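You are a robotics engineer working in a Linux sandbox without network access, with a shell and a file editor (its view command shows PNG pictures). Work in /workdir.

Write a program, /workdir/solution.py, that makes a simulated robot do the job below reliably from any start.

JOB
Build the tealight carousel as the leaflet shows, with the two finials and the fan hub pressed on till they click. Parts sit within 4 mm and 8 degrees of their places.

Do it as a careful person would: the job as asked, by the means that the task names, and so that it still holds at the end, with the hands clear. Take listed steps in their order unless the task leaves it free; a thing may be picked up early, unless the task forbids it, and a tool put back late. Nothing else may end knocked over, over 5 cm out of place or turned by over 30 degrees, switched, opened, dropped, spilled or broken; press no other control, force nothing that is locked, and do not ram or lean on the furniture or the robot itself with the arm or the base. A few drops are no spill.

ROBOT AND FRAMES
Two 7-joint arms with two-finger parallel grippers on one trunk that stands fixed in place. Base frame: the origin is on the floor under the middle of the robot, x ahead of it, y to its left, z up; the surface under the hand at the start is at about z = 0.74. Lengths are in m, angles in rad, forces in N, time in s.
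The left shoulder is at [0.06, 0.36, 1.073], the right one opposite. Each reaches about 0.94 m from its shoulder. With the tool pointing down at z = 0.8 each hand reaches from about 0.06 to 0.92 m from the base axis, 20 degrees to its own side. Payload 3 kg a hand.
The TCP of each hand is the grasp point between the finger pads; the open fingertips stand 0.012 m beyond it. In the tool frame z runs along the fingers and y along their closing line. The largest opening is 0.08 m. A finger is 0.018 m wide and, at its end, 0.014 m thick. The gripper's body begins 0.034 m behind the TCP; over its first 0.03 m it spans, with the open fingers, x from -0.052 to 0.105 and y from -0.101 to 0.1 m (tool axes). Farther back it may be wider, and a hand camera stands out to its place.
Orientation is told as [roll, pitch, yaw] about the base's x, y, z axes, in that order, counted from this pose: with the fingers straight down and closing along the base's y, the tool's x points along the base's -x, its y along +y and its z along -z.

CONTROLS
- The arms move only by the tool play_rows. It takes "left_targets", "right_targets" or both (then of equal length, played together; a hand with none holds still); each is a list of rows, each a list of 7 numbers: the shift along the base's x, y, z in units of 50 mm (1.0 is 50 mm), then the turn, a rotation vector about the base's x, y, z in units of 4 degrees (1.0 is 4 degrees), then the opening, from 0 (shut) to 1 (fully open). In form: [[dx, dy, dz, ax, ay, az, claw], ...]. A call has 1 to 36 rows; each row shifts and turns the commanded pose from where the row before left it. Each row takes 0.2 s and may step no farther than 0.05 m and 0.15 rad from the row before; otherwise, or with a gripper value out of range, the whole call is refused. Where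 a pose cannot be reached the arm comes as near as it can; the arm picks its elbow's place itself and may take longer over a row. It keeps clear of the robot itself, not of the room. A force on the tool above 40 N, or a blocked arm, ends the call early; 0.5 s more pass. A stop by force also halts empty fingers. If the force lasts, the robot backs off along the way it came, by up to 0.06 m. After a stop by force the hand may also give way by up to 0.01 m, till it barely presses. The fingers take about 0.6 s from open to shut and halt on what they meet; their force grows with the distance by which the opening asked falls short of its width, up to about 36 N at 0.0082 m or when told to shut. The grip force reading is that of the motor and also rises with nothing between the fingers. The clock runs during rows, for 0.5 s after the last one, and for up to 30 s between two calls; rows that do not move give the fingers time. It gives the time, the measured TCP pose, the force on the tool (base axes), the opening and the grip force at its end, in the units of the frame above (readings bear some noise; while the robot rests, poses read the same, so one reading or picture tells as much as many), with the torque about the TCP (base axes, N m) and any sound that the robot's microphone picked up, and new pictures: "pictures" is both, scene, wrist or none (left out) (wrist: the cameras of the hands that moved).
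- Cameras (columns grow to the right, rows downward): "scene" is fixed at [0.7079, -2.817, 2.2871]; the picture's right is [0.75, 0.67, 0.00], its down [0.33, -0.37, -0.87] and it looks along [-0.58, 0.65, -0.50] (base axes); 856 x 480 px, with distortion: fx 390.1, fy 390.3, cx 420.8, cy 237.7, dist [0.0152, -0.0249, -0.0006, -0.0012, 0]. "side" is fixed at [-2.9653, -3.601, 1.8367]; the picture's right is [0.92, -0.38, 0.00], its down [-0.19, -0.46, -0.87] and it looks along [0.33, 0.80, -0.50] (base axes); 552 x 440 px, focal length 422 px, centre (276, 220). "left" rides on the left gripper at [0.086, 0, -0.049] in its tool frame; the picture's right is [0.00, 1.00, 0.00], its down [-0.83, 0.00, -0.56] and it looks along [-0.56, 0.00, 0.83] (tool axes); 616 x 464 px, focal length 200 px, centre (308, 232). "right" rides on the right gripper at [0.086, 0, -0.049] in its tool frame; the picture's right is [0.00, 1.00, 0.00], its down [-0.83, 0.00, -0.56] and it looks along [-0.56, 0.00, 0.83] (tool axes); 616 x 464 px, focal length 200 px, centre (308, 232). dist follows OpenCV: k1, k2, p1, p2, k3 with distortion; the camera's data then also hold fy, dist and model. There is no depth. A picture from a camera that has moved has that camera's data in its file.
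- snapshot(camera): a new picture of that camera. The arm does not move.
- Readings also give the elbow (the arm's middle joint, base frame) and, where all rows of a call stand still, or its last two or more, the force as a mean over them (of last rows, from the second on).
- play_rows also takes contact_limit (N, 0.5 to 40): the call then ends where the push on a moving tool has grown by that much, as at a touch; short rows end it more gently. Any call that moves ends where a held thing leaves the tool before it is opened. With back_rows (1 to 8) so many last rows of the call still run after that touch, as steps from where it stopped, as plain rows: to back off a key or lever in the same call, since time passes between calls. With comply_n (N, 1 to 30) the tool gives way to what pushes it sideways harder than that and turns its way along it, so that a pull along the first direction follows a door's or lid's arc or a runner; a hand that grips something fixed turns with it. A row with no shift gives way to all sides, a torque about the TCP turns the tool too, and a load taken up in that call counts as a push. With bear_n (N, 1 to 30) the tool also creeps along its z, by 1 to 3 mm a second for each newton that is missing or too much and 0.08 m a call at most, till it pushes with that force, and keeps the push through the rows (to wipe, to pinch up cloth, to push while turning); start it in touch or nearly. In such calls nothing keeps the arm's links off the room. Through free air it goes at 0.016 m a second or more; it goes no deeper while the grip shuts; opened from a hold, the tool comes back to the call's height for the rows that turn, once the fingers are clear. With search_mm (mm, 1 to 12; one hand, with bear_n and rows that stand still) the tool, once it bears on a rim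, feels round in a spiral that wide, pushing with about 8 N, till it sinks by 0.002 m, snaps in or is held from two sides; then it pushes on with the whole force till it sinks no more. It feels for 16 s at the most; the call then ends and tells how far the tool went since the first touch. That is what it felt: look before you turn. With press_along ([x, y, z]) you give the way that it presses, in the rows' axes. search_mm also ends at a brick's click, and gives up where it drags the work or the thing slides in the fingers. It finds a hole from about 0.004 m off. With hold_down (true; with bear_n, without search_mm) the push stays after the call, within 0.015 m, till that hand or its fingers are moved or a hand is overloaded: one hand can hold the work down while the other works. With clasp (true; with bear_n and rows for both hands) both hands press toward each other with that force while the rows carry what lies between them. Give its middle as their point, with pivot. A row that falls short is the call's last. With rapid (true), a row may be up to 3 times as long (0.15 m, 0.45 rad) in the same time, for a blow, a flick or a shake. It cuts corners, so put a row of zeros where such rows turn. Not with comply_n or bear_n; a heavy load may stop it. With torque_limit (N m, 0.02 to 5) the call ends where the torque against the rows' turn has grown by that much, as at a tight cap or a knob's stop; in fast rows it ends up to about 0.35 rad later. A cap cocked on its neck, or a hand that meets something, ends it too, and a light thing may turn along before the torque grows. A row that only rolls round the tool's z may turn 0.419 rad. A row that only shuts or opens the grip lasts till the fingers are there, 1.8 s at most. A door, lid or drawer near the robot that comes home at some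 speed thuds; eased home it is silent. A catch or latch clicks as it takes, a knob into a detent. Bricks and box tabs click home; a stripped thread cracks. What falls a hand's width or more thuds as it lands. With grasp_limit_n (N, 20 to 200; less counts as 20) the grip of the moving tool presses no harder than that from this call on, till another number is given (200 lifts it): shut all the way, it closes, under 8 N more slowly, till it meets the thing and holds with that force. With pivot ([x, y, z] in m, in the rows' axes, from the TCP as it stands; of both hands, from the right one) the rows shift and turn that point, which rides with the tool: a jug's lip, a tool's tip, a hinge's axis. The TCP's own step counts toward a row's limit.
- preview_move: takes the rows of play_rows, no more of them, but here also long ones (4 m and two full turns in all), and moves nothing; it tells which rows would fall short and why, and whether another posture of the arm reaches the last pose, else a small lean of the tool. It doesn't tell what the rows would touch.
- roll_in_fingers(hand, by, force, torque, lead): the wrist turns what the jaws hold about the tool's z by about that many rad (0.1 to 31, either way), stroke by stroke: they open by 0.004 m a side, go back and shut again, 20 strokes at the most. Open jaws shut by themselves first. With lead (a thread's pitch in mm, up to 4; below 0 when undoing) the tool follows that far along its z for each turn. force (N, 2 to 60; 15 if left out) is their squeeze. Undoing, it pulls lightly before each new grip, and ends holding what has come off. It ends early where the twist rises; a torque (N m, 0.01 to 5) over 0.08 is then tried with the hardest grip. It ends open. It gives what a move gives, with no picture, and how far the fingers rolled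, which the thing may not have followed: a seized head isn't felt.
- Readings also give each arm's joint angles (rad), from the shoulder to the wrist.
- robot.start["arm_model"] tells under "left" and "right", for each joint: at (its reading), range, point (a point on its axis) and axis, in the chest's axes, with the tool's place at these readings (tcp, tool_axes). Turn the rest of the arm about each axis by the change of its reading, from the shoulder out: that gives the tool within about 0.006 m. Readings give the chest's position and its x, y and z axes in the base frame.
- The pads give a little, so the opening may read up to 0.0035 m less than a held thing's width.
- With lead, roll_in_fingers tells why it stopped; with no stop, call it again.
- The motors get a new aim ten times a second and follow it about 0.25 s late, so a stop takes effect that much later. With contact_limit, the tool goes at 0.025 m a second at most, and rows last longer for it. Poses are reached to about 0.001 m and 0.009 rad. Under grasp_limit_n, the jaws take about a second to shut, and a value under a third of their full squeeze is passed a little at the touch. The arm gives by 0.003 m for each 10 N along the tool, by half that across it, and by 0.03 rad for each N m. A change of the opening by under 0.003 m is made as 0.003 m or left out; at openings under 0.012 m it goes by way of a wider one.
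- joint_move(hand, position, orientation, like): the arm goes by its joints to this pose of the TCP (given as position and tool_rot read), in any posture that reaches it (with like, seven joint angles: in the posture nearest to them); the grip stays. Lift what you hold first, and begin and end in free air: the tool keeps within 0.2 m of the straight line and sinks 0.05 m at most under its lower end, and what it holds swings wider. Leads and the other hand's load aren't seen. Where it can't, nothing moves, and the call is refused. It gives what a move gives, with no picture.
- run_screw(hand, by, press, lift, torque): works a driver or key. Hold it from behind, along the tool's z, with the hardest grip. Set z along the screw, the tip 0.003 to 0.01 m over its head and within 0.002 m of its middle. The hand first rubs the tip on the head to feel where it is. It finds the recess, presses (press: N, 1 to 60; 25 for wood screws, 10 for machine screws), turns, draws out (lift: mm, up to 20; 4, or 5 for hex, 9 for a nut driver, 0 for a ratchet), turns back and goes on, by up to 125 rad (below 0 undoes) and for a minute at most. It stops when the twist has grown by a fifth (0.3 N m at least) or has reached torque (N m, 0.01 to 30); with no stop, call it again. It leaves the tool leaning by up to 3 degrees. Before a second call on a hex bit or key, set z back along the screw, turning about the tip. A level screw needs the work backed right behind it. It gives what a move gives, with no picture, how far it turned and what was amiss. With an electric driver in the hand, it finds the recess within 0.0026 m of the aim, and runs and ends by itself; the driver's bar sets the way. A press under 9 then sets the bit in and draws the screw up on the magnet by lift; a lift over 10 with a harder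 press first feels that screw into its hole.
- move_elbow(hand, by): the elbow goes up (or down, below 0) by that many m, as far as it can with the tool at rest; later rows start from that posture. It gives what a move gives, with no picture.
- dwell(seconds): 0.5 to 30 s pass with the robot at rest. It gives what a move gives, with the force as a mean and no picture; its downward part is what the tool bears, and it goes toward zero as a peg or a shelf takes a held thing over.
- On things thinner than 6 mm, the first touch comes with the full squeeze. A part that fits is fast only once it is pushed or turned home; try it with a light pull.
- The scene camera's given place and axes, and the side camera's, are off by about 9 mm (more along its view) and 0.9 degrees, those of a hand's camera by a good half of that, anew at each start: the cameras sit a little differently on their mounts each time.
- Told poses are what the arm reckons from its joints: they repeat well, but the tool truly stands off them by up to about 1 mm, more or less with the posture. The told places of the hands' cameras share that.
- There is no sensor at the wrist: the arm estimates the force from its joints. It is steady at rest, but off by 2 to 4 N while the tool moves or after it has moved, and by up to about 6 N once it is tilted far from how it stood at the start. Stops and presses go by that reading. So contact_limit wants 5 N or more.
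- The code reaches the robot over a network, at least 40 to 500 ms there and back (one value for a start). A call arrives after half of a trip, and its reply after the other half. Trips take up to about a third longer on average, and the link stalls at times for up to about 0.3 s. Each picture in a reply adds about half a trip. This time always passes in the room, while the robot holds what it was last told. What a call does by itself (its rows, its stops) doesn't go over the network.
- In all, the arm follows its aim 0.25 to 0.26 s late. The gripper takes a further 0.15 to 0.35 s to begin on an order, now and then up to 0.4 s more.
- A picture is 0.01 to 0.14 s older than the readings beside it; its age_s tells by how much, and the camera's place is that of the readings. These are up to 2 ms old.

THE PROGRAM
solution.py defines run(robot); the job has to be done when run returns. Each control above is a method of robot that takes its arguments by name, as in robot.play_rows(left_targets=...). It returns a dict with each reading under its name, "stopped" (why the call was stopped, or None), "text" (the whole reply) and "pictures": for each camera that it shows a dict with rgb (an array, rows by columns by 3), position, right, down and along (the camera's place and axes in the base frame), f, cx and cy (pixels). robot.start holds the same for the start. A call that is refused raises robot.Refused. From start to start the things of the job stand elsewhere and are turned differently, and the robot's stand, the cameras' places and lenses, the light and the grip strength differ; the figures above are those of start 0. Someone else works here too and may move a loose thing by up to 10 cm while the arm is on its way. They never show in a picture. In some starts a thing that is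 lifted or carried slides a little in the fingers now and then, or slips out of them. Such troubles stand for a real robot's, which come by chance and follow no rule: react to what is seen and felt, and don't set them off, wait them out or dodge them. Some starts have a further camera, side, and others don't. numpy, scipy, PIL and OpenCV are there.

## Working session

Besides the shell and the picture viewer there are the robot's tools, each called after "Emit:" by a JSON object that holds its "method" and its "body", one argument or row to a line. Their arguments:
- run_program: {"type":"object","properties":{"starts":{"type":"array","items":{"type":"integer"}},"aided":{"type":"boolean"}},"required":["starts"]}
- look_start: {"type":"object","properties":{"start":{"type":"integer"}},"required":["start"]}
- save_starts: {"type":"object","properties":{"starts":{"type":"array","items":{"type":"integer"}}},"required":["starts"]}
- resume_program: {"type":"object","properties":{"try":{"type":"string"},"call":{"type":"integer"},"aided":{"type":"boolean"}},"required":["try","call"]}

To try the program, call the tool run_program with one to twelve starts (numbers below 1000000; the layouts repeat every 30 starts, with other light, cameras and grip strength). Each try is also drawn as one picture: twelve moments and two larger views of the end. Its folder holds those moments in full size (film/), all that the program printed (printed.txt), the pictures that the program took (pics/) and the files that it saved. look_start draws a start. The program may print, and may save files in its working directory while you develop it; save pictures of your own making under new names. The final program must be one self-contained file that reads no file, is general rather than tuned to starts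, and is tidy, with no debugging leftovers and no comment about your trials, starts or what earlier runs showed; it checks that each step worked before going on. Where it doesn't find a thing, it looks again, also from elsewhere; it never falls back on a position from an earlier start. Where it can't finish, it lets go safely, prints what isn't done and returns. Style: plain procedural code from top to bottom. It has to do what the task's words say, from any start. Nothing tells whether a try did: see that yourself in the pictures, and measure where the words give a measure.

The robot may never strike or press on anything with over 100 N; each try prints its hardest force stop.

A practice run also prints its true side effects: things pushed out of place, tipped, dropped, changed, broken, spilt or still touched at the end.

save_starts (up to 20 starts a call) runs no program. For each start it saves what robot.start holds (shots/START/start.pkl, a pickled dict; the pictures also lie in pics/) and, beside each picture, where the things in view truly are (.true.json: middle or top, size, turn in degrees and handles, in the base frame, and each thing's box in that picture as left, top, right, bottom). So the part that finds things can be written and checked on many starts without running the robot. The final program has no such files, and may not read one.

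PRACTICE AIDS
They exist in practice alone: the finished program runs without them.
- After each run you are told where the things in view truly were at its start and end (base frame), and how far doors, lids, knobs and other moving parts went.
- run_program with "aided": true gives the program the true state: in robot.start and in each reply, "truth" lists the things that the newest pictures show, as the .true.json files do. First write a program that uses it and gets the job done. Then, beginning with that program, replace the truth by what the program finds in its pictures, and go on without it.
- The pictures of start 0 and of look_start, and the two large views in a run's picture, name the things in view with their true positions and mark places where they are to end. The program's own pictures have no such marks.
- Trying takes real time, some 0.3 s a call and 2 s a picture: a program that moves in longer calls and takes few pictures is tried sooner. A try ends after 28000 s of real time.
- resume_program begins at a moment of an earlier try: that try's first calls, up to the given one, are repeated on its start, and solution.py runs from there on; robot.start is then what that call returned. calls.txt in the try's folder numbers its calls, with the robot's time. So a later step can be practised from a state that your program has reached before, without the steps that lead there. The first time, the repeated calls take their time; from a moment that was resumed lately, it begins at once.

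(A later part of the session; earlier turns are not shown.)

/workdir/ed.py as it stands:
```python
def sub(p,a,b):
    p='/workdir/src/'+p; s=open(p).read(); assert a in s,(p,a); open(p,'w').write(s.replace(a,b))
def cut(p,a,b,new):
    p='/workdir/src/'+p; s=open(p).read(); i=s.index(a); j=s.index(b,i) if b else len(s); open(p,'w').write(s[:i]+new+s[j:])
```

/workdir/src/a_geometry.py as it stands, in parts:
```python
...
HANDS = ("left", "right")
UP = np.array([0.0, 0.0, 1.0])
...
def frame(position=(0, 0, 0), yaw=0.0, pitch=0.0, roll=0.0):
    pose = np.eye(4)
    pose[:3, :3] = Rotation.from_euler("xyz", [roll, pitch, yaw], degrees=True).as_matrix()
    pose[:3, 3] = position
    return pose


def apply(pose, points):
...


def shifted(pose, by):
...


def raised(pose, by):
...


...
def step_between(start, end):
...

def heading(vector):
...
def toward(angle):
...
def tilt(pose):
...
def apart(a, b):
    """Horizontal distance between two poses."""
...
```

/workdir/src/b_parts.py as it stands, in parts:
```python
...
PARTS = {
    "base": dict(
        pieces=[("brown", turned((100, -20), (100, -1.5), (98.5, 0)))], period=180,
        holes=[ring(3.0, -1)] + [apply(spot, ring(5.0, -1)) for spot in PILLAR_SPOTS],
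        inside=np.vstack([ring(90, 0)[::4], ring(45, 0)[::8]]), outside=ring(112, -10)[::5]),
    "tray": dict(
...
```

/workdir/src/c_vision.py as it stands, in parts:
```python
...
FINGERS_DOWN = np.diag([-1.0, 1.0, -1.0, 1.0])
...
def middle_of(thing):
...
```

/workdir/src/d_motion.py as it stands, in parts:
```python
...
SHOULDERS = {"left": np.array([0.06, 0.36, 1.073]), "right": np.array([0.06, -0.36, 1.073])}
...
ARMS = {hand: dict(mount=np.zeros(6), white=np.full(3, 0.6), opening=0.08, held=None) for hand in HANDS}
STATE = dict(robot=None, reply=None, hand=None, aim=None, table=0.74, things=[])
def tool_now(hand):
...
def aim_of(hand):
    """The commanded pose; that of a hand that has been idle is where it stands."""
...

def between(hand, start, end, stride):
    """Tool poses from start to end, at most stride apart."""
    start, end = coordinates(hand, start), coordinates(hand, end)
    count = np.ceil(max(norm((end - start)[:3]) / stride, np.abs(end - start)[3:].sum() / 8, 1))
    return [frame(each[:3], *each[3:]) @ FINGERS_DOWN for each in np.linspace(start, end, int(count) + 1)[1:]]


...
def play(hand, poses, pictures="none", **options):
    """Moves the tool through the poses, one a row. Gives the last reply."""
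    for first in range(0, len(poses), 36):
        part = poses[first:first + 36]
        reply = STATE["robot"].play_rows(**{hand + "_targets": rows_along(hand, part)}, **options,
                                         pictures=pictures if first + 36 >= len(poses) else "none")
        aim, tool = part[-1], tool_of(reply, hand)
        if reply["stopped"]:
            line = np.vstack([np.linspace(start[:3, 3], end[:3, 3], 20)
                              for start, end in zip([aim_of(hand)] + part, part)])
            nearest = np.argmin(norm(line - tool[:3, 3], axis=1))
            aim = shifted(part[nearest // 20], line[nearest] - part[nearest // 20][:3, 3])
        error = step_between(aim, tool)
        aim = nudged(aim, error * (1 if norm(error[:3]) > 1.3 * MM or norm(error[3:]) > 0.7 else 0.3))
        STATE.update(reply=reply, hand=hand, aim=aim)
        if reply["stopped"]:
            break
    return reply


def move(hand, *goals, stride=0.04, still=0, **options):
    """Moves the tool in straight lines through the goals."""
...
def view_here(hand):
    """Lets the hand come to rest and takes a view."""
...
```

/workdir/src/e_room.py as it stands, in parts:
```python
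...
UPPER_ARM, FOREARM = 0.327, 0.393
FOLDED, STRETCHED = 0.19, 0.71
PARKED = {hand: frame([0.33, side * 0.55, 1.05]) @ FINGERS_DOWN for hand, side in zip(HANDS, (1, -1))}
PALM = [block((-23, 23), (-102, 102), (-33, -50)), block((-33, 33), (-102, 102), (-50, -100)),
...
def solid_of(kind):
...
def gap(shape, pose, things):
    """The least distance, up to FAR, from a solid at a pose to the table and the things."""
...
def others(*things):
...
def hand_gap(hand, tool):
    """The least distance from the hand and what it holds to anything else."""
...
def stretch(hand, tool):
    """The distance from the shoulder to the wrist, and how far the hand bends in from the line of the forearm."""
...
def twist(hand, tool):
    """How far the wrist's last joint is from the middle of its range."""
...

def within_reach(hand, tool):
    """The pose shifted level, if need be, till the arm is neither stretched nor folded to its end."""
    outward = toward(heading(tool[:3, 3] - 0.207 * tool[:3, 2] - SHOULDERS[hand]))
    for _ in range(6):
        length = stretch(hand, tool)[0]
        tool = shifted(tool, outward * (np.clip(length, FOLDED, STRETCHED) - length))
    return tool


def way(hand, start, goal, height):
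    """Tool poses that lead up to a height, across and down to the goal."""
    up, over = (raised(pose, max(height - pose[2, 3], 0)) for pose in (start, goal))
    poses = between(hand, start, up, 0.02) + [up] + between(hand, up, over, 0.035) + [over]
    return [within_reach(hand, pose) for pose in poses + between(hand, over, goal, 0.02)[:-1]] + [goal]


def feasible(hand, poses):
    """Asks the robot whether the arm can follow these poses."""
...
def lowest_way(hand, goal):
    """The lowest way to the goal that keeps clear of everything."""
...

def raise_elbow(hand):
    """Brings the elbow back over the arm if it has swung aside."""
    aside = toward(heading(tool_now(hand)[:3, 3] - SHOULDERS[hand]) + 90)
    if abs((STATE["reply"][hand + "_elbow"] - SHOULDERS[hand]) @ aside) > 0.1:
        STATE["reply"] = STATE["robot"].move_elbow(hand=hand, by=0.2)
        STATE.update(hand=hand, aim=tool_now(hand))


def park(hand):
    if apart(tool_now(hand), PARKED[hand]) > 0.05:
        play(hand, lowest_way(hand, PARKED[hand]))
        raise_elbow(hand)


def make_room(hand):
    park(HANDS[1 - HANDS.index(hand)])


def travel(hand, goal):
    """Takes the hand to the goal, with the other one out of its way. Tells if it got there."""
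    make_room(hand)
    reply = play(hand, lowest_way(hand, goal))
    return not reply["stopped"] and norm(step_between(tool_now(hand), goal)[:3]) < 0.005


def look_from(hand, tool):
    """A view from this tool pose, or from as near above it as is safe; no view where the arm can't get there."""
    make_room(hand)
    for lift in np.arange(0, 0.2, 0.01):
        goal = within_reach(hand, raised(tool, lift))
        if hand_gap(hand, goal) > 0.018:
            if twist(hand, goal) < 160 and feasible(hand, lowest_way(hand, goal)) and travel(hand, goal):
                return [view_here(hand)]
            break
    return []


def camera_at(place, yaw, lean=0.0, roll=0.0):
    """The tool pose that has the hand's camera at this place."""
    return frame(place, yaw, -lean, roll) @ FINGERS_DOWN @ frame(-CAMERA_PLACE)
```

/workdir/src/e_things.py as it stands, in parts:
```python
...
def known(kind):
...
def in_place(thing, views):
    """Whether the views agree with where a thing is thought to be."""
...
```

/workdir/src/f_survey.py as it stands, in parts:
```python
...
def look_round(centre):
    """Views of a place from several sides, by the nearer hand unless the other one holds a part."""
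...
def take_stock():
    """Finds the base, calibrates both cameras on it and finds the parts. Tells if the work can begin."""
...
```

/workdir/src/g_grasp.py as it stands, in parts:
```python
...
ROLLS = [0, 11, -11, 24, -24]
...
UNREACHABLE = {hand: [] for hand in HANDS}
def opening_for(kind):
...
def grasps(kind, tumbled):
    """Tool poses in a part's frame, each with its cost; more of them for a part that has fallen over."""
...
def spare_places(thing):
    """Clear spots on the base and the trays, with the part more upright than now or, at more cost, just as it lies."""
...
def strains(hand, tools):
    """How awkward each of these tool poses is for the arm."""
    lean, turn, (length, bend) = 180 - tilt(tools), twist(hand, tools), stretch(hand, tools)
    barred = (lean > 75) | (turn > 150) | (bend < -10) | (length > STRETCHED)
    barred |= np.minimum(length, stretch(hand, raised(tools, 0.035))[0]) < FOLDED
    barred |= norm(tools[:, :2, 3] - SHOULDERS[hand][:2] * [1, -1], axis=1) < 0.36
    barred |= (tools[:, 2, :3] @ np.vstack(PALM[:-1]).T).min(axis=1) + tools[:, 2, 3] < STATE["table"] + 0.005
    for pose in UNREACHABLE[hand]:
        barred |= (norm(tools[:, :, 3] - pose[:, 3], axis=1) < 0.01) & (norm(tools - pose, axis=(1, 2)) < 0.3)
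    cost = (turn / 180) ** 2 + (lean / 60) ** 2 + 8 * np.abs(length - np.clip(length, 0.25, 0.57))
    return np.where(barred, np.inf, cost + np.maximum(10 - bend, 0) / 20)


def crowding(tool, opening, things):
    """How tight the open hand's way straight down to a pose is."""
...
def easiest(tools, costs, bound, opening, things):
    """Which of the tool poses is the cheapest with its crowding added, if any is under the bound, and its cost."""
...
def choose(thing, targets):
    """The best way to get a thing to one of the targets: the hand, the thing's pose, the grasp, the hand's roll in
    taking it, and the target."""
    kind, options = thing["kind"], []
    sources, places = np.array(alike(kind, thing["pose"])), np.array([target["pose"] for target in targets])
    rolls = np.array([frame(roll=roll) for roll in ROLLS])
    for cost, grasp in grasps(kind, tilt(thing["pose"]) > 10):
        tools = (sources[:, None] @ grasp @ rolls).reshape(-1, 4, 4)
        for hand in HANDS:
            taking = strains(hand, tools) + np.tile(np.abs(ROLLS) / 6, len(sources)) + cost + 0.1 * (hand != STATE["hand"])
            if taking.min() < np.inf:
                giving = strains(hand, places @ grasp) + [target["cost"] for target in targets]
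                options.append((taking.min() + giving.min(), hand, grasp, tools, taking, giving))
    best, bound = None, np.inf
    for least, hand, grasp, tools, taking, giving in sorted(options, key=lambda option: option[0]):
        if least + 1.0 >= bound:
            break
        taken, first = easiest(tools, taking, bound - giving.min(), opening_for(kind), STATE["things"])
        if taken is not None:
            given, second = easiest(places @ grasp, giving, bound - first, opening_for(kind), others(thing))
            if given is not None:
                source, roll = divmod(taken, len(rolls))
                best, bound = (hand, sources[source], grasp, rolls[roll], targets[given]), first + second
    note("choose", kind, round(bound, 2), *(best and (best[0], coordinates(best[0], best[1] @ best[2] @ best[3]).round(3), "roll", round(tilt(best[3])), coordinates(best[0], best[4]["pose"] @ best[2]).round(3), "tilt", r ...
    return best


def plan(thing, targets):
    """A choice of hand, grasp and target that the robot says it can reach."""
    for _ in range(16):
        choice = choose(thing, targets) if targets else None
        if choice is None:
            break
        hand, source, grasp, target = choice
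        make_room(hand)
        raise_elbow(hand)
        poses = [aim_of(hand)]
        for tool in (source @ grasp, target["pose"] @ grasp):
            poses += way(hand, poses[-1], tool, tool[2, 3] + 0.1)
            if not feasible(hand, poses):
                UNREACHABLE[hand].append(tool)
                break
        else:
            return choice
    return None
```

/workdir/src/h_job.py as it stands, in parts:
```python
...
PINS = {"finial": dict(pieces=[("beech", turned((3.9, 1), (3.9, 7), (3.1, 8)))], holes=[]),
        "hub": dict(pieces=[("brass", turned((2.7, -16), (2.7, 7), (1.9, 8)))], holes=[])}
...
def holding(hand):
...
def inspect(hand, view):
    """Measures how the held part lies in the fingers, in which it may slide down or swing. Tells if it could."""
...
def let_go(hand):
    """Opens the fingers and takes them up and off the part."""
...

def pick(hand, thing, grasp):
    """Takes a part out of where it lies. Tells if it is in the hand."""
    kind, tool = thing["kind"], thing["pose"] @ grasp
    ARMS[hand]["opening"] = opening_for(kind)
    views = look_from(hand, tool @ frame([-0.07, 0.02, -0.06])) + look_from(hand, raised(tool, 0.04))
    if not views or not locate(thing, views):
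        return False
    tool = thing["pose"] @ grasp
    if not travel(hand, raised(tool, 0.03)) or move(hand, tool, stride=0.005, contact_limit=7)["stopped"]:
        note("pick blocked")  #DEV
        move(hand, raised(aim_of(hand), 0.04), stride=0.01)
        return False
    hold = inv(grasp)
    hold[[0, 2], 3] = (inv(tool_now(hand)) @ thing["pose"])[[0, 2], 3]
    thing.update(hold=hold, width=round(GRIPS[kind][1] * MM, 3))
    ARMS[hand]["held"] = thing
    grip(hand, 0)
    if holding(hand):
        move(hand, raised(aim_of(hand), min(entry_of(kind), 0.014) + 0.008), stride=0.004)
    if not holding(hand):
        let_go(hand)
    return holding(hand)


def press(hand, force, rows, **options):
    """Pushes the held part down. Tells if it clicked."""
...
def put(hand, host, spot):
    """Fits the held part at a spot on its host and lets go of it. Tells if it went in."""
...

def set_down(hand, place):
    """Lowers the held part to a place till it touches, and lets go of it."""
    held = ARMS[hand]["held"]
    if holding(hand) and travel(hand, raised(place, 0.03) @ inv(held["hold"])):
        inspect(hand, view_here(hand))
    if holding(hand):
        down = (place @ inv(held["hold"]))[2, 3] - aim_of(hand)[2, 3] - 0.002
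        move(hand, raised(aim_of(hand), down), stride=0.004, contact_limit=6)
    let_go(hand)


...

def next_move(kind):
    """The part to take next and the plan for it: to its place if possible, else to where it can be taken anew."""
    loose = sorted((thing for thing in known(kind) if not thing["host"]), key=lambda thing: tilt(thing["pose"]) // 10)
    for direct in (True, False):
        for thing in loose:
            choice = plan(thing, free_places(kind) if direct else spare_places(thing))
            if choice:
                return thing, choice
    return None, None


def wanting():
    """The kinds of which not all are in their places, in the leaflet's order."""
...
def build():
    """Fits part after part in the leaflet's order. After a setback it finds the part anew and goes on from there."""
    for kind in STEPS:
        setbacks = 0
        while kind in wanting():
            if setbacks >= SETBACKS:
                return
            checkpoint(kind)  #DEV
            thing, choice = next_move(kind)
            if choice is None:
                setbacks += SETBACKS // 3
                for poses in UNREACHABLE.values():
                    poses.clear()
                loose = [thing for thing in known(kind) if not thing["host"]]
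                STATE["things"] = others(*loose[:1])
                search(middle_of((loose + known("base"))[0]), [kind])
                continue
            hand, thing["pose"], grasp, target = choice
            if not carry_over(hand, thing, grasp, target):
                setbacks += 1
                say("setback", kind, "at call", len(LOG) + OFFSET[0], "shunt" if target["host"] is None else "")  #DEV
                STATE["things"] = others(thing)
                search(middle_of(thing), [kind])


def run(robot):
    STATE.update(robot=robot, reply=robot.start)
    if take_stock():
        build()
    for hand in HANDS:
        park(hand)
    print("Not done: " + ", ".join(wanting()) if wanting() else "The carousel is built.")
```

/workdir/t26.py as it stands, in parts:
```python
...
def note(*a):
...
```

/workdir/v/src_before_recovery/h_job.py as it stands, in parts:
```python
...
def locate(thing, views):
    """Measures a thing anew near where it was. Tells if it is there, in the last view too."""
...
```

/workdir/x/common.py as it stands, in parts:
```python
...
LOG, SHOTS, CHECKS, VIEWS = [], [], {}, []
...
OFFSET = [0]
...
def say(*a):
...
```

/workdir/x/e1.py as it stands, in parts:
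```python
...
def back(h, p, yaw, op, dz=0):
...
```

```bash
cd /workdir && python3 - <<'E'
from ed import *
sub('d_motion.py','''    """Moves the tool through the poses, one a row. Gives the last reply."""
''','''    """Moves the tool through the poses, one a row unless they lie too far apart. Gives the last reply."""
    poses = [each for start, end in zip([aim_of(hand)] + poses, poses) for each in between(hand, start, end, 0.048, 8.4)]
''')
sub('d_motion.py','''def between(hand, start, end, stride):
    """Tool poses from start to end, at most stride apart."""''','''def between(hand, start, end, stride, turn=8.0):
    """Tool poses from start to end, at most so far apart and turned so far against each other."""''')
sub('d_motion.py','np.abs(end - start)[3:].sum() / 8, 1))','np.abs(end - start)[3:].sum() / turn, 1))')
sub('d_motion.py','''        if reply["stopped"]:
            break
    return reply''','''        if reply["stopped"] or norm(step_between(part[-1], tool)[:3]) > 0.01:
            break
    return reply''')
sub('e_room.py','FOLDED, STRETCHED = 0.19, 0.71\n','FOLDED, STRETCHED, BENT_BACK = 0.19, 0.71, -10\n')
sub('g_grasp.py','(bend < -10)','(bend < BENT_BACK)')
cut('e_room.py','def within_reach(','def way(','''def within_reach(hand, tool):
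    """The pose shifted level, if need be, till the arm is neither stretched nor folded and its wrist not bent back."""
    outward = toward(heading(tool[:3, 3] - 0.207 * tool[:3, 2] - SHOULDERS[hand]))
    for _ in range(8):
        length, bend = stretch(hand, tool)
        tool = shifted(tool, outward * (np.clip(length, FOLDED, STRETCHED) - length + 0.004 * max(BENT_BACK - bend, 0)))
    return tool


''')
cut('e_room.py','def raise_elbow(','def camera_at(','''def raise_elbow(hand):
    """Brings the elbow back over the arm if it has swung aside."""
    aside = toward(heading(tool_now(hand)[:3, 3] - SHOULDERS[hand]) + 90)
    if abs((STATE["reply"][hand + "_elbow"] - SHOULDERS[hand]) @ aside) > 0.1:
        STATE["reply"] = STATE["robot"].move_elbow(hand=hand, by=0.2)
        STATE.update(hand=hand, aim=tool_now(hand))


def unfold(hand):
    """Takes an arm that has turned over in itself high above the table and into its usual posture. Tells if it did."""
    joints, tool = STATE["reply"][hand + "_joint angles"], aim_of(hand)
    if max(abs(joints[2]), abs(joints[4])) < 1.2:
        return False
    bearing = heading(tool[:3, 3] - SHOULDERS[hand])
    home = SHOULDERS[hand] + 0.42 * toward(bearing) + 0.03 * UP
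    for ahead in (0.0, 0.05, 0.1, 0.15):
        poses = between(hand, tool, shifted(tool, ahead * toward(bearing) + (home[2] - tool[2, 3]) * UP), 0.02)
        if feasible(hand, poses):
            play(hand, poses)
            break
    say("unfold", hand, "at call", len(LOG) + OFFSET[0], np.round(joints, 2))  #DEV
    try:
        STATE["reply"] = STATE["robot"].joint_move(hand=hand, position=home.tolist(), orientation=[0, 0, np.radians(bearing)],
                                                   like=[-np.radians(bearing), -0.2, 0, 2.3, 0, 1.0, 0])
    except STATE["robot"].Refused:
        return False
    STATE.update(hand=hand, aim=tool_now(hand))
    return True


def go(hand, goal):
    """Takes the hand to the goal by the lowest clear way. Tells if it got there."""
    for attempt in range(2):
        poses = lowest_way(hand, goal)
        if feasible(hand, poses):
            stopped = play(hand, poses)["stopped"]
            if stopped or norm(step_between(tool_now(hand), goal)[:3]) < 0.005:
                return not stopped
        if attempt or not unfold(hand):
            return False


def park(hand):
    if apart(tool_now(hand), PARKED[hand]) > 0.05:
        if not go(hand, PARKED[hand]):
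            play(hand, lowest_way(hand, PARKED[hand]))
        raise_elbow(hand)


def make_room(hand):
    park(HANDS[1 - HANDS.index(hand)])


def travel(hand, goal):
    """Takes the hand to the goal, with the other one out of its way. Tells if it got there."""
    make_room(hand)
    return go(hand, goal)


def look_from(hand, tool):
    """A view from this tool pose, or from as near above it as is safe; no view where the arm can't get there."""
    make_room(hand)
    for lift in np.arange(0, 0.2, 0.01):
        goal = within_reach(hand, raised(tool, lift))
        if hand_gap(hand, goal) > 0.018:
            return [view_here(hand)] if twist(hand, goal) < 160 and go(hand, goal) else []
    return []


''')
sub('g_grasp.py','''    rolls = np.array([frame(roll=roll) for roll in ROLLS])
    for cost, grasp in grasps(kind, tilt(thing["pose"]) > 10):''','''    tumbled = tilt(thing["pose"]) > 10
    rolls = np.array([frame(roll=roll) for roll in (ROLLS if tumbled or "peg" not in PARTS[kind] else [0])])
    for cost, grasp in grasps(kind, tumbled):''')
sub('g_grasp.py','np.tile(np.abs(ROLLS) / 6, len(sources))','np.tile(tilt(rolls) / 6, len(sources))')
sub('g_grasp.py','''        hand, source, grasp, target = choice
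        make_room(hand)
        raise_elbow(hand)
        poses = [aim_of(hand)]
        for tool in (source @ grasp, target["pose"] @ grasp):
            poses += way(hand, poses[-1], tool, tool[2, 3] + 0.1)
            if not feasible(hand, poses):
                UNREACHABLE[hand].append(tool)
                break
''','''        hand, source, grasp, roll, target = choice
        make_room(hand)
        raise_elbow(hand)
        poses = [aim_of(hand)]
        for tool in (source @ grasp @ roll, target["pose"] @ grasp):
            poses += way(hand, poses[-1], tool, tool[2, 3] + 0.1)
            if not feasible(hand, poses):
                if not unfold(hand):
                    UNREACHABLE[hand].append(tool)
                break
''')
cut('h_job.py','def pick(','    thing.update(hold=hold','''def reach_for(hand, thing, grasp):
    """Looks at a part from close by and lowers the fingers to this pose on it. Tells if it is there and they got there."""
    tool = thing["pose"] @ grasp
    views = look_from(hand, tool @ frame([-0.07, 0.02, -0.06])) + look_from(hand, raised(tool, 0.04))
    if not views or not locate(thing, views):
        return False
    tool = thing["pose"] @ grasp
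    if not travel(hand, raised(tool, 0.03)) or move(hand, tool, stride=0.005, contact_limit=7)["stopped"]:
        note("pick blocked")  #DEV
        move(hand, raised(aim_of(hand), 0.04), stride=0.01)
        return False
    return True


def pick(hand, thing, grasp, roll):
    """Takes a part out of where it lies. Tells if it is in the hand."""
    kind = thing["kind"]
    ARMS[hand]["opening"] = opening_for(kind)
    if not reach_for(hand, thing, grasp @ roll):
        return False
    hold = inv(grasp)
    hold[[0, 2], 3] = (roll @ inv(tool_now(hand)) @ thing["pose"])[[0, 2], 3]
''')
cut('h_job.py','def set_down(','def next_move(','''def set_down(hand, *places):
    """Lowers the held part till it touches, at the first of these places that the hand gets to, and lets go of it."""
    held = ARMS[hand]["held"]
    for place in places:
        if holding(hand) and travel(hand, raised(place, 0.03) @ inv(held["hold"])):
            inspect(hand, view_here(hand))
            break
    if holding(hand):
        down = (place @ inv(held["hold"]))[2, 3] - aim_of(hand)[2, 3] - 0.002
        move(hand, raised(aim_of(hand), down), stride=0.004, contact_limit=6)
    let_go(hand)


def carry_over(hand, thing, grasp, roll, target):
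    """Takes a part to its target. Tells if it then sits in its place on the carousel."""
    host, tool = target["host"], thing["pose"] @ grasp @ roll
    if not pick(hand, thing, grasp, roll):
        UNREACHABLE[hand].append(tool)
        return False
    source = thing["pose"]
    if host is None:
        set_down(hand, target["pose"], source)
        return False
    spot = inv(host["pose"]) @ target["pose"]
    for _ in range(3):
        if put(hand, host, spot):
            return (thing["kind"] in PINS or in_place(thing, [view_here(hand)])
                    or in_place(thing, look_round(middle_of(thing))))
        if not holding(hand):
            break
        look_round(known("base")[0]["pose"][:3, 3])
    else:
        UNREACHABLE[hand].append(tool)
    set_down(hand, source)
    return False


def way_out(thing):
    """A short, clear slide that takes a part to where it can be grasped, but no nearer to the table's edge."""
    kind, pose = thing["kind"], thing["pose"]
    for step in (length * toward(angle) for length in (0.015, 0.03, 0.05) for angle in range(0, 360, 30)):
        path = [shifted(pose, share * step + 0.003 * UP) for share in (0.3, 0.6, 1)]
        if (step[0] > -0.001 or pose[0, 3] > 0.47) and all(gap(solid_of(kind), each, others(thing)) > 0.001 for each in path):
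            thing["pose"] = shifted(pose, step)
            choice = choose(thing, spare_places(thing))
            thing["pose"] = pose
            if choice:
                return step
    return None


def drag(thing):
    """Slides a part that lies too tight for any grasp into the open, with the shut fingers on its top."""
    step, points = way_out(thing), apply(thing["pose"], solid_of(thing["kind"])["points"])
    top = points[points[:, 2] > points[:, 2].max() - 0.001].mean(axis=0)
    tools = np.array([frame(top + 0.003 * UP, yaw, lean) @ FINGERS_DOWN @ frame([0, 0, -0.0127])
                      for yaw in range(0, 360, 15) for lean in (0, 15, -15)])
    for hand in sorted(HANDS, key=lambda each: norm(top - SHOULDERS[each])) if step is not None else ():
        costs = strains(hand, tools) + [crowding(shifted(tool, step), 0, others(thing)) for tool in tools]
        best = easiest(tools, costs, np.inf, 0, others(thing))[0]
        ARMS[hand]["opening"] = 0
        if best is not None and reach_for(hand, thing, inv(thing["pose"]) @ tools[best]):
            say("drag", thing["kind"], "at call", len(LOG) + OFFSET[0], step.round(3))  #DEV
            press(hand, 6, 8)
            move(hand, shifted(aim_of(hand), 1.15 * step), stride=0.002, bear_n=6, press_along=[0, 0, -1])
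            move(hand, raised(aim_of(hand), 0.04), stride=0.01)
            return


''')
sub('h_job.py','''                loose = [thing for thing in known(kind) if not thing["host"]]
                STATE["things"] = others(*loose[:1])
''','''                loose = [thing for thing in known(kind) if not thing["host"]]
                for thing in loose[:1]:
                    drag(thing)
                    STATE["things"] = others(thing)
''')
sub('h_job.py','''            hand, thing["pose"], grasp, target = choice
            if not carry_over(hand, thing, grasp, target):''','''            hand, thing["pose"], grasp, roll, target = choice
            if not carry_over(hand, thing, grasp, roll, target):''')
cut('h_job.py','def run(robot):',None,'''def run(robot):
    STATE.update(robot=robot, reply=robot.start)
    try:
        if take_stock():
            build()
    except robot.Refused as refusal:
        print("The robot refused a move:", refusal)
    for hand in HANDS:
        if ARMS[hand]["held"]:
            set_down(hand, *(place["pose"] for place in spare_places(ARMS[hand]["held"])[:1]), ARMS[hand]["held"]["pose"])
        park(hand)
    print("Not done: " + ", ".join(wanting()) if wanting() else "The carousel is built.")
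''')
E
cat build.py; grep CHECKPOINT runs/020_start108/notes.txt runs/020_start84/notes.txt runs/020_start85/notes.txt
```

```text
#!/usr/bin/env python3
# build.py final | dev [extra files] | resume RUN CALL [extra files]
import sys,glob,pickle,base64
text=''.join(open(f).read() for f in sorted(glob.glob('/workdir/src/[a-y]_*.py')))
mode=sys.argv[1]; extra=sys.argv[2:]
if mode=='final':
    text=''.join(l for l in text.splitlines(True) if '#DEV' not in l)
else:
    resume=None
    if mode=='resume':
        run,call=extra[:2]; extra=extra[2:]
        resume=(int(call),base64.b64encode(pickle.load(open(f'/workdir/runs/{run}/state.pkl','rb'))['checks'][int(call)]).decode())
    text+=''.join(open(f).read() for f in extra)+open('/workdir/x/common.py').read()+f'RESUME = {resume!r}\n'
open('/workdir/solution.py','w').write(text.rstrip()+'\n')
runs/020_start108/notes.txt:CHECKPOINT 65 tealight real 173
runs/020_start108/notes.txt:CHECKPOINT 89 tealight real 211
runs/020_start108/notes.txt:CHECKPOINT 113 tealight real 237
runs/020_start108/notes.txt:CHECKPOINT 143 tealight real 271
runs/020_start108/notes.txt:CHECKPOINT 169 tealight real 298
runs/020_start108/notes.txt:CHECKPOINT 181 tealight real 316
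runs/020_start108/notes.txt:CHECKPOINT 194 tealight real 332
runs/020_start84/notes.txt:CHECKPOINT 65 tealight real 191
runs/020_start84/notes.txt:CHECKPOINT 89 tealight real 215
runs/020_start84/notes.txt:CHECKPOINT 113 tealight real 237
runs/020_start84/notes.txt:CHECKPOINT 137 tealight real 255
runs/020_start84/notes.txt:CHECKPOINT 156 tealight real 278
runs/020_start84/notes.txt:CHECKPOINT 174 tealight real 304
runs/020_start84/notes.txt:CHECKPOINT 304 tealight real 431
runs/020_start84/notes.txt:CHECKPOINT 424 tealight real 536
runs/020_start84/notes.txt:CHECKPOINT 542 tealight real 624
runs/020_start85/notes.txt:CHECKPOINT 65 tealight real 179
runs/020_start85/notes.txt:CHECKPOINT 89 tealight real 205
runs/020_start85/notes.txt:CHECKPOINT 114 tealight real 234
runs/020_start85/notes.txt:CHECKPOINT 138 tealight real 250
```

```bash
cd /workdir && ls && wc -l src/*.py
```

```text
__pycache__
ba.py
build.py
cal0_left_cam.pkl
cal0_left_mix.pkl
cal0_left_tool.pkl
cal0_right_cam.pkl
cal0_right_mix.pkl
cal0_right_tool.pkl
cs.py
dev.py
ds.py
ed.py
geo.py
lib0.py
m1.py
m2.py
mont.py
nv.py
pics
rs.py
runs
rv.py
shape.py
shots
solution.py
src
start0
sv.py
t1.py
t10.py
t11.py
t12.py
t13.py
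t14.py
t15.py
t16.py
t17.py
t18.py
t19.py
t2.py
t20.py
t21.py
t22.py
t23.py
t24.py
t25.py
t26.py
t27.py
t28.py
t29.py
t3.py
t4.py
t5.py
t6.py
t7.py
t8.py
t9.py
truth.py
v
vw.py
x
   96 src/a_geometry.py
   89 src/b_parts.py
  391 src/c_vision.py
   79 src/d_motion.py
  190 src/e_room.py
  128 src/e_things.py
  177 src/f_survey.py
  139 src/g_grasp.py
  269 src/h_job.py
 1558 total
```

```bash
cd /workdir && cat src/a_geometry.py src/b_parts.py src/d_motion.py
```

```text
"""Builds the tealight carousel in the leaflet's order with the two hand cameras.

Poses are 4 x 4 matrices in the base frame, lengths are in metres and angles in
degrees. The shapes of the parts and of the hand are written in millimetres.
"""
from functools import lru_cache

import cv2
import numpy as np
from numpy.linalg import inv, norm
from scipy.optimize import least_squares
from scipy.spatial import ConvexHull
from scipy.spatial.transform import Rotation

MM = 0.001
HANDS = ("left", "right")
UP = np.array([0.0, 0.0, 1.0])


# ---------------------------------------------------------------- geometry

def frame(position=(0, 0, 0), yaw=0.0, pitch=0.0, roll=0.0):
    pose = np.eye(4)
    pose[:3, :3] = Rotation.from_euler("xyz", [roll, pitch, yaw], degrees=True).as_matrix()
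    pose[:3, 3] = position
    return pose


def apply(pose, points):
    return np.asarray(points, float) @ pose[:3, :3].T + pose[:3, 3]


def shifted(pose, by):
    result = pose.copy()
    result[..., :3, 3] += by
    return result


def raised(pose, by):
    return shifted(pose, by * UP)


def nudged(pose, step):
    """The pose shifted by step[:3] and turned about its own origin by the rotation vector step[3:]."""
    result = pose.copy()
    result[:3, :3] = Rotation.from_rotvec(step[3:], degrees=True).as_matrix() @ pose[:3, :3]
    result[:3, 3] += step[:3]
    return result


def step_between(start, end):
    turn = Rotation.from_matrix(end[:3, :3] @ start[:3, :3].T).as_rotvec(degrees=True)
    return np.r_[end[:3, 3] - start[:3, 3], turn]


def heading(vector):
    return np.degrees(np.arctan2(vector[..., 1], vector[..., 0]))


def toward(angle):
    return np.array([np.cos(np.radians(angle)), np.sin(np.radians(angle)), 0.0])


def wrapped(angle, period=360.0):
    return (angle + period / 2) % period - period / 2


def tilt(pose):
    return np.degrees(np.arccos(np.clip(pose[..., 2, 2], -1, 1)))


def apart(a, b):
    """Horizontal distance between two poses."""
    return norm(a[:2, 3] - b[:2, 3])


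def ring(radius, z):
    angle = np.linspace(0, 2 * np.pi, int(24 + radius), endpoint=False)
    return MM * np.c_[radius * np.cos(angle), radius * np.sin(angle), np.full(len(angle), z)]


def turned(*profile):
    """Corners of a convex turned piece, given as (radius, height) pairs."""
    return np.vstack([ring(radius, z) for radius, z in profile])


def block(xs, ys, zs):
    return MM * np.array([[x, y, z] for x in xs for y in ys for z in zs], float)


def border(half_x, half_y, z):
    """Points round a rectangle."""
    steps = np.linspace(-0.9, 0.9, 7)
    return np.vstack([block(half_x * steps, (-half_y, half_y), [z]), block((-half_x, half_x), half_y * steps, [z])])


# ---------------------------------------------------------------- the parts

# Colours after white balance: log red/green, log blue/green, tolerance, least and most brightness.
COLOURS = {
    "brown": (0.43, -0.43, 0.15, 0, 9), "pine": (0.16, -0.33, 0.12, 0, 9), "beech": (0.25, -0.44, 0.15, 0, 9),
    "red": (1.05, -0.08, 0.45, 0, 9), "green": (-0.62, -0.55, 0.29, 0, 9), "blue": (-0.35, 0.55, 0.37, 0, 9),
    "brass": (0.28, -0.90, 0.42, 0, 9), "wax": (0.055, -0.135, 0.07, 0.35, 9), "metal": (0.0, 0.0, 0.12, 0, 9),
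    "paper": (0.035, -0.075, 0.08, 0.55, 9), "grey": (0.0, -0.02, 0.08, 0.15, 0.85),
}
PILLAR_SPOTS = [frame([x * MM, 0, 0]) for x in (-80, 80)]
TEALIGHT_SPOTS = [frame(MM * (75 * toward(angle) - 7 * UP)) for angle in (50, 130, 230, 310)]
TREE_SPOTS = [frame(MM * (31 * toward(angle) + 14.5 * UP)) for angle in (30, 150, 270)]
VANE_SPOTS = [frame(MM * (21 * toward(angle) + 25.5 * UP), angle) for angle in range(0, 360, 60)]
BLADE = np.vstack([block([x], (-y, y), (-1.1, 1.1)) for x, y in ((25, 5), (47, 16), (85, 21), (93, 15), (96, 0.1))])
BLADE_SPOT = frame([0, 0, 6 * MM], roll=25)
SHEET = frame(pitch=-60)

# Each thing: its convex pieces with their colours (None: mostly hidden, as a peg in its hole), the outlines of its
# holes, and after how many degrees round its upright axis it looks the same (0: always). Flat things also give points
# just inside and outside their face.
PARTS = {
    "base": dict(
        pieces=[("brown", turned((100, -20), (100, -1.5), (98.5, 0)))], period=180,
        holes=[ring(3.0, -1)] + [apply(spot, ring(5.0, -1)) for spot in PILLAR_SPOTS],
        inside=np.vstack([ring(90, 0)[::4], ring(45, 0)[::8]]), outside=ring(112, -10)[::5]),
    "tray": dict(
        pieces=[("grey", block((-150, 150), (-130, 130), (-18, 0)))], period=180, holes=[],
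        inside=border(142, 122, 0), outside=border(162, 142, -9)),
    "rack": dict(
        pieces=[("grey", block((-150, 150), (-130, 130), (-18, 0))), (None, block((-140, 140), (1, 17), (0, 16)))],
        period=360, holes=[], inside=border(142, 122, 0), outside=border(162, 142, -9)),
    "leaflet": dict(
        pieces=[("paper", apply(SHEET, block((5, 305), (-211, 211), (-2, 0)))),
                (None, np.vstack([block((8, 205), (-211, 211), [0]), block([160], (-211, 211), [255])]))],
        period=360, holes=[],
        inside=apply(SHEET, np.vstack([block([12], range(-200, 201, 25), [0]),
                                       block(range(30, 300, 30), (-204, 204), [0])])),
        outside=np.vstack([block([-8], range(-200, 201, 25), [0]),
                           apply(SHEET, block(range(20, 150, 20), (-222, 222), [0]))])),
    "tealight": dict(
        pieces=[("metal", turned((18.9, 0), (18.9, 15)))], period=0, holes=[], face=ring(18.7, 15),
        inside=np.vstack([ring(16, 15)[::3], ring(8, 15)[::8]]), outside=ring(23, 15)[::4]),
    "turntable": dict(
        pieces=[("pine", turned((46.5, 3), (47.6, 4), (47.6, 13.5), (46.5, 14.5))),
                ("brass", turned((2.7, 14.5), (2.7, 131), (1.9, 132))),
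                (None, turned((2.7, -14), (2.7, 3)))],
        holes=[apply(spot, ring(3.5, -1)) for spot in TREE_SPOTS], period=120, peg="brass"),
    "tree": dict(
        pieces=[("green", turned((11.6, 8.7), (11.6, 16.3), (9, 23))),
                ("green", turned((9.5, 23), (9.5, 27), (5.8, 34))),
                ("green", turned((6.6, 34), (0.3, 47.5))),
                ("beech", turned((7.3, 0), (7.3, 8.7))), (None, turned((3.4, -8), (3.4, 0)))],
        holes=[], period=0, peg="beech"),
    "pillar": dict(
        pieces=[("beech", turned((7.4, 19), (8.6, 35), (8.6, 62), (7.8, 74))),
                ("beech", turned((8.7, 0), (8.7, 9.3), (7, 13))),
                ("beech", turned((7, 13), (8.9, 16.5), (7.4, 20))),
                ("beech", turned((7.8, 74), (8.9, 79.5), (7, 83))),
                ("beech", turned((7, 83), (8.8, 87), (8.8, 95))),
                ("beech", turned((3.9, 95), (3.9, 114), (3.1, 115))),
                (None, turned((4.8, -14), (4.8, 0)))],
        holes=[], period=0, peg="beech"),
    "beam": dict(
        pieces=[("brown", np.vstack([block((-93, 93), (-11.9, 11.9), (1.4, 10.6)),
                                     block((-91.6, 91.6), (-10.5, 10.5), (0, 12))]))],
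        holes=[ring(3.5, 10.3)] + [apply(spot, ring(4.4, 10.3)) for spot in PILLAR_SPOTS], period=180),
    "finial": dict(
        pieces=[("blue", turned((7.5, 0), (7.5, 9.6))),
                ("blue", turned((6.4, 9.6), (6.4, 14.3), (4.3, 18.4), (0.3, 21.9)))],
        holes=[], period=0),
    "hub": dict(
        pieces=[("red", turned((28.3, 10), (29.1, 10.8), (29.1, 24.7), (28.3, 25.5))),
                ("red", turned((11, 0), (11.8, 0.8), (11.8, 10)))],
        holes=[apply(spot, block((-4.7, 4.7), (-3.1, 3.1), [-0.6])) for spot in VANE_SPOTS], period=60),
    "vane": dict(
        pieces=[("pine", apply(BLADE_SPOT, BLADE)),
                ("pine", block((-6.1, 35), (-5, 5), (0, 11.7))),
                (None, block((-4.5, 4.5), (-2.8, 2.8), (-10.3, 0)))],
        holes=[], period=360, peg="pine",
        inside=np.vstack([block(range(-3, 50, 8), [0], [6]), apply(BLADE_SPOT, block((52, 70, 88), (-13, 0, 13), [0]))]),
        outside=np.vstack([block((-2, 10, 22), (-15, 15), [6]), block((-15, 104), (-6, 0, 6), [6])])),
}


def bare(part):
    """The part with its peg in sight."""
    return dict(part, pieces=[(colour or part["peg"], corners) for colour, corners in part["pieces"]])


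# ---------------------------------------------------------------- moving

SHOULDERS = {"left": np.array([0.06, 0.36, 1.073]), "right": np.array([0.06, -0.36, 1.073])}
WRIST_MIDDLE = {"left": -45.0, "right": 45.0}
ROW_UNITS = np.array([0.05] * 3 + [4.0] * 3)
ARMS = {hand: dict(mount=np.zeros(6), white=np.full(3, 0.6), opening=0.08, held=None) for hand in HANDS}
STATE = dict(robot=None, reply=None, hand=None, aim=None, table=0.74, things=[])


def tool_now(hand):
    return tool_of(STATE["reply"], hand)


def aim_of(hand):
    """The commanded pose; that of a hand that has been idle is where it stands."""
    return STATE["aim"] if STATE["hand"] == hand else tool_now(hand)


def coordinates(hand, tool):
    """x, y, z, yaw, pitch and roll of a tool pose, the yaw counted as the wrist's last joint would turn."""
    roll, pitch, yaw = Rotation.from_matrix((tool @ FINGERS_DOWN)[:3, :3]).as_euler("xyz", degrees=True)
    middle = heading(tool[:3, 3] - SHOULDERS[hand]) + WRIST_MIDDLE[hand]
    return np.r_[tool[:3, 3], middle + wrapped(yaw - middle), pitch, roll]


def between(hand, start, end, stride, turn=8.0):
    """Tool poses from start to end, at most so far apart and turned so far against each other."""
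    start, end = coordinates(hand, start), coordinates(hand, end)
    count = np.ceil(max(norm((end - start)[:3]) / stride, np.abs(end - start)[3:].sum() / turn, 1))
    return [frame(each[:3], *each[3:]) @ FINGERS_DOWN for each in np.linspace(start, end, int(count) + 1)[1:]]


def rows_along(hand, poses):
    claw = float(np.clip(ARMS[hand]["opening"] / 0.08, 0, 1))
    return [(step_between(start, end) / ROW_UNITS).tolist() + [claw]
            for start, end in zip([aim_of(hand)] + poses, poses)]


def play(hand, poses, pictures="none", **options):
    """Moves the tool through the poses, one a row unless they lie too far apart. Gives the last reply."""
    poses = [each for start, end in zip([aim_of(hand)] + poses, poses) for each in between(hand, start, end, 0.048, 8.4)]
    for first in range(0, len(poses), 36):
        part = poses[first:first + 36]
        reply = STATE["robot"].play_rows(**{hand + "_targets": rows_along(hand, part)}, **options,
                                         pictures=pictures if first + 36 >= len(poses) else "none")
        aim, tool = part[-1], tool_of(reply, hand)
        if reply["stopped"]:
            line = np.vstack([np.linspace(start[:3, 3], end[:3, 3], 20)
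                              for start, end in zip([aim_of(hand)] + part, part)])
            nearest = np.argmin(norm(line - tool[:3, 3], axis=1))
            aim = shifted(part[nearest // 20], line[nearest] - part[nearest // 20][:3, 3])
        error = step_between(aim, tool)
        aim = nudged(aim, error * (1 if norm(error[:3]) > 1.3 * MM or norm(error[3:]) > 0.7 else 0.3))
        STATE.update(reply=reply, hand=hand, aim=aim)
        if reply["stopped"] or norm(step_between(part[-1], tool)[:3]) > 0.01:
            break
    return reply


def move(hand, *goals, stride=0.04, still=0, **options):
    """Moves the tool in straight lines through the goals."""
    poses = [aim_of(hand)]
    for goal in goals:
        poses += between(hand, poses[-1], goal, stride)
    return play(hand, poses[1:] + poses[-1:] * still, **options)


def grip(hand, opening):
    """Sets the fingers' opening and gives the one they reach."""
    ARMS[hand]["opening"] = opening
    return play(hand, [aim_of(hand)] * 2)[hand + "_width"]


def view_here(hand):
    """Lets the hand come to rest and takes a view."""
    reply = play(hand, [aim_of(hand)] * 2, pictures="wrist")
    return make_view(reply, reply["pictures"][hand], hand, ARMS[hand]["mount"], ARMS[hand]["white"])
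```

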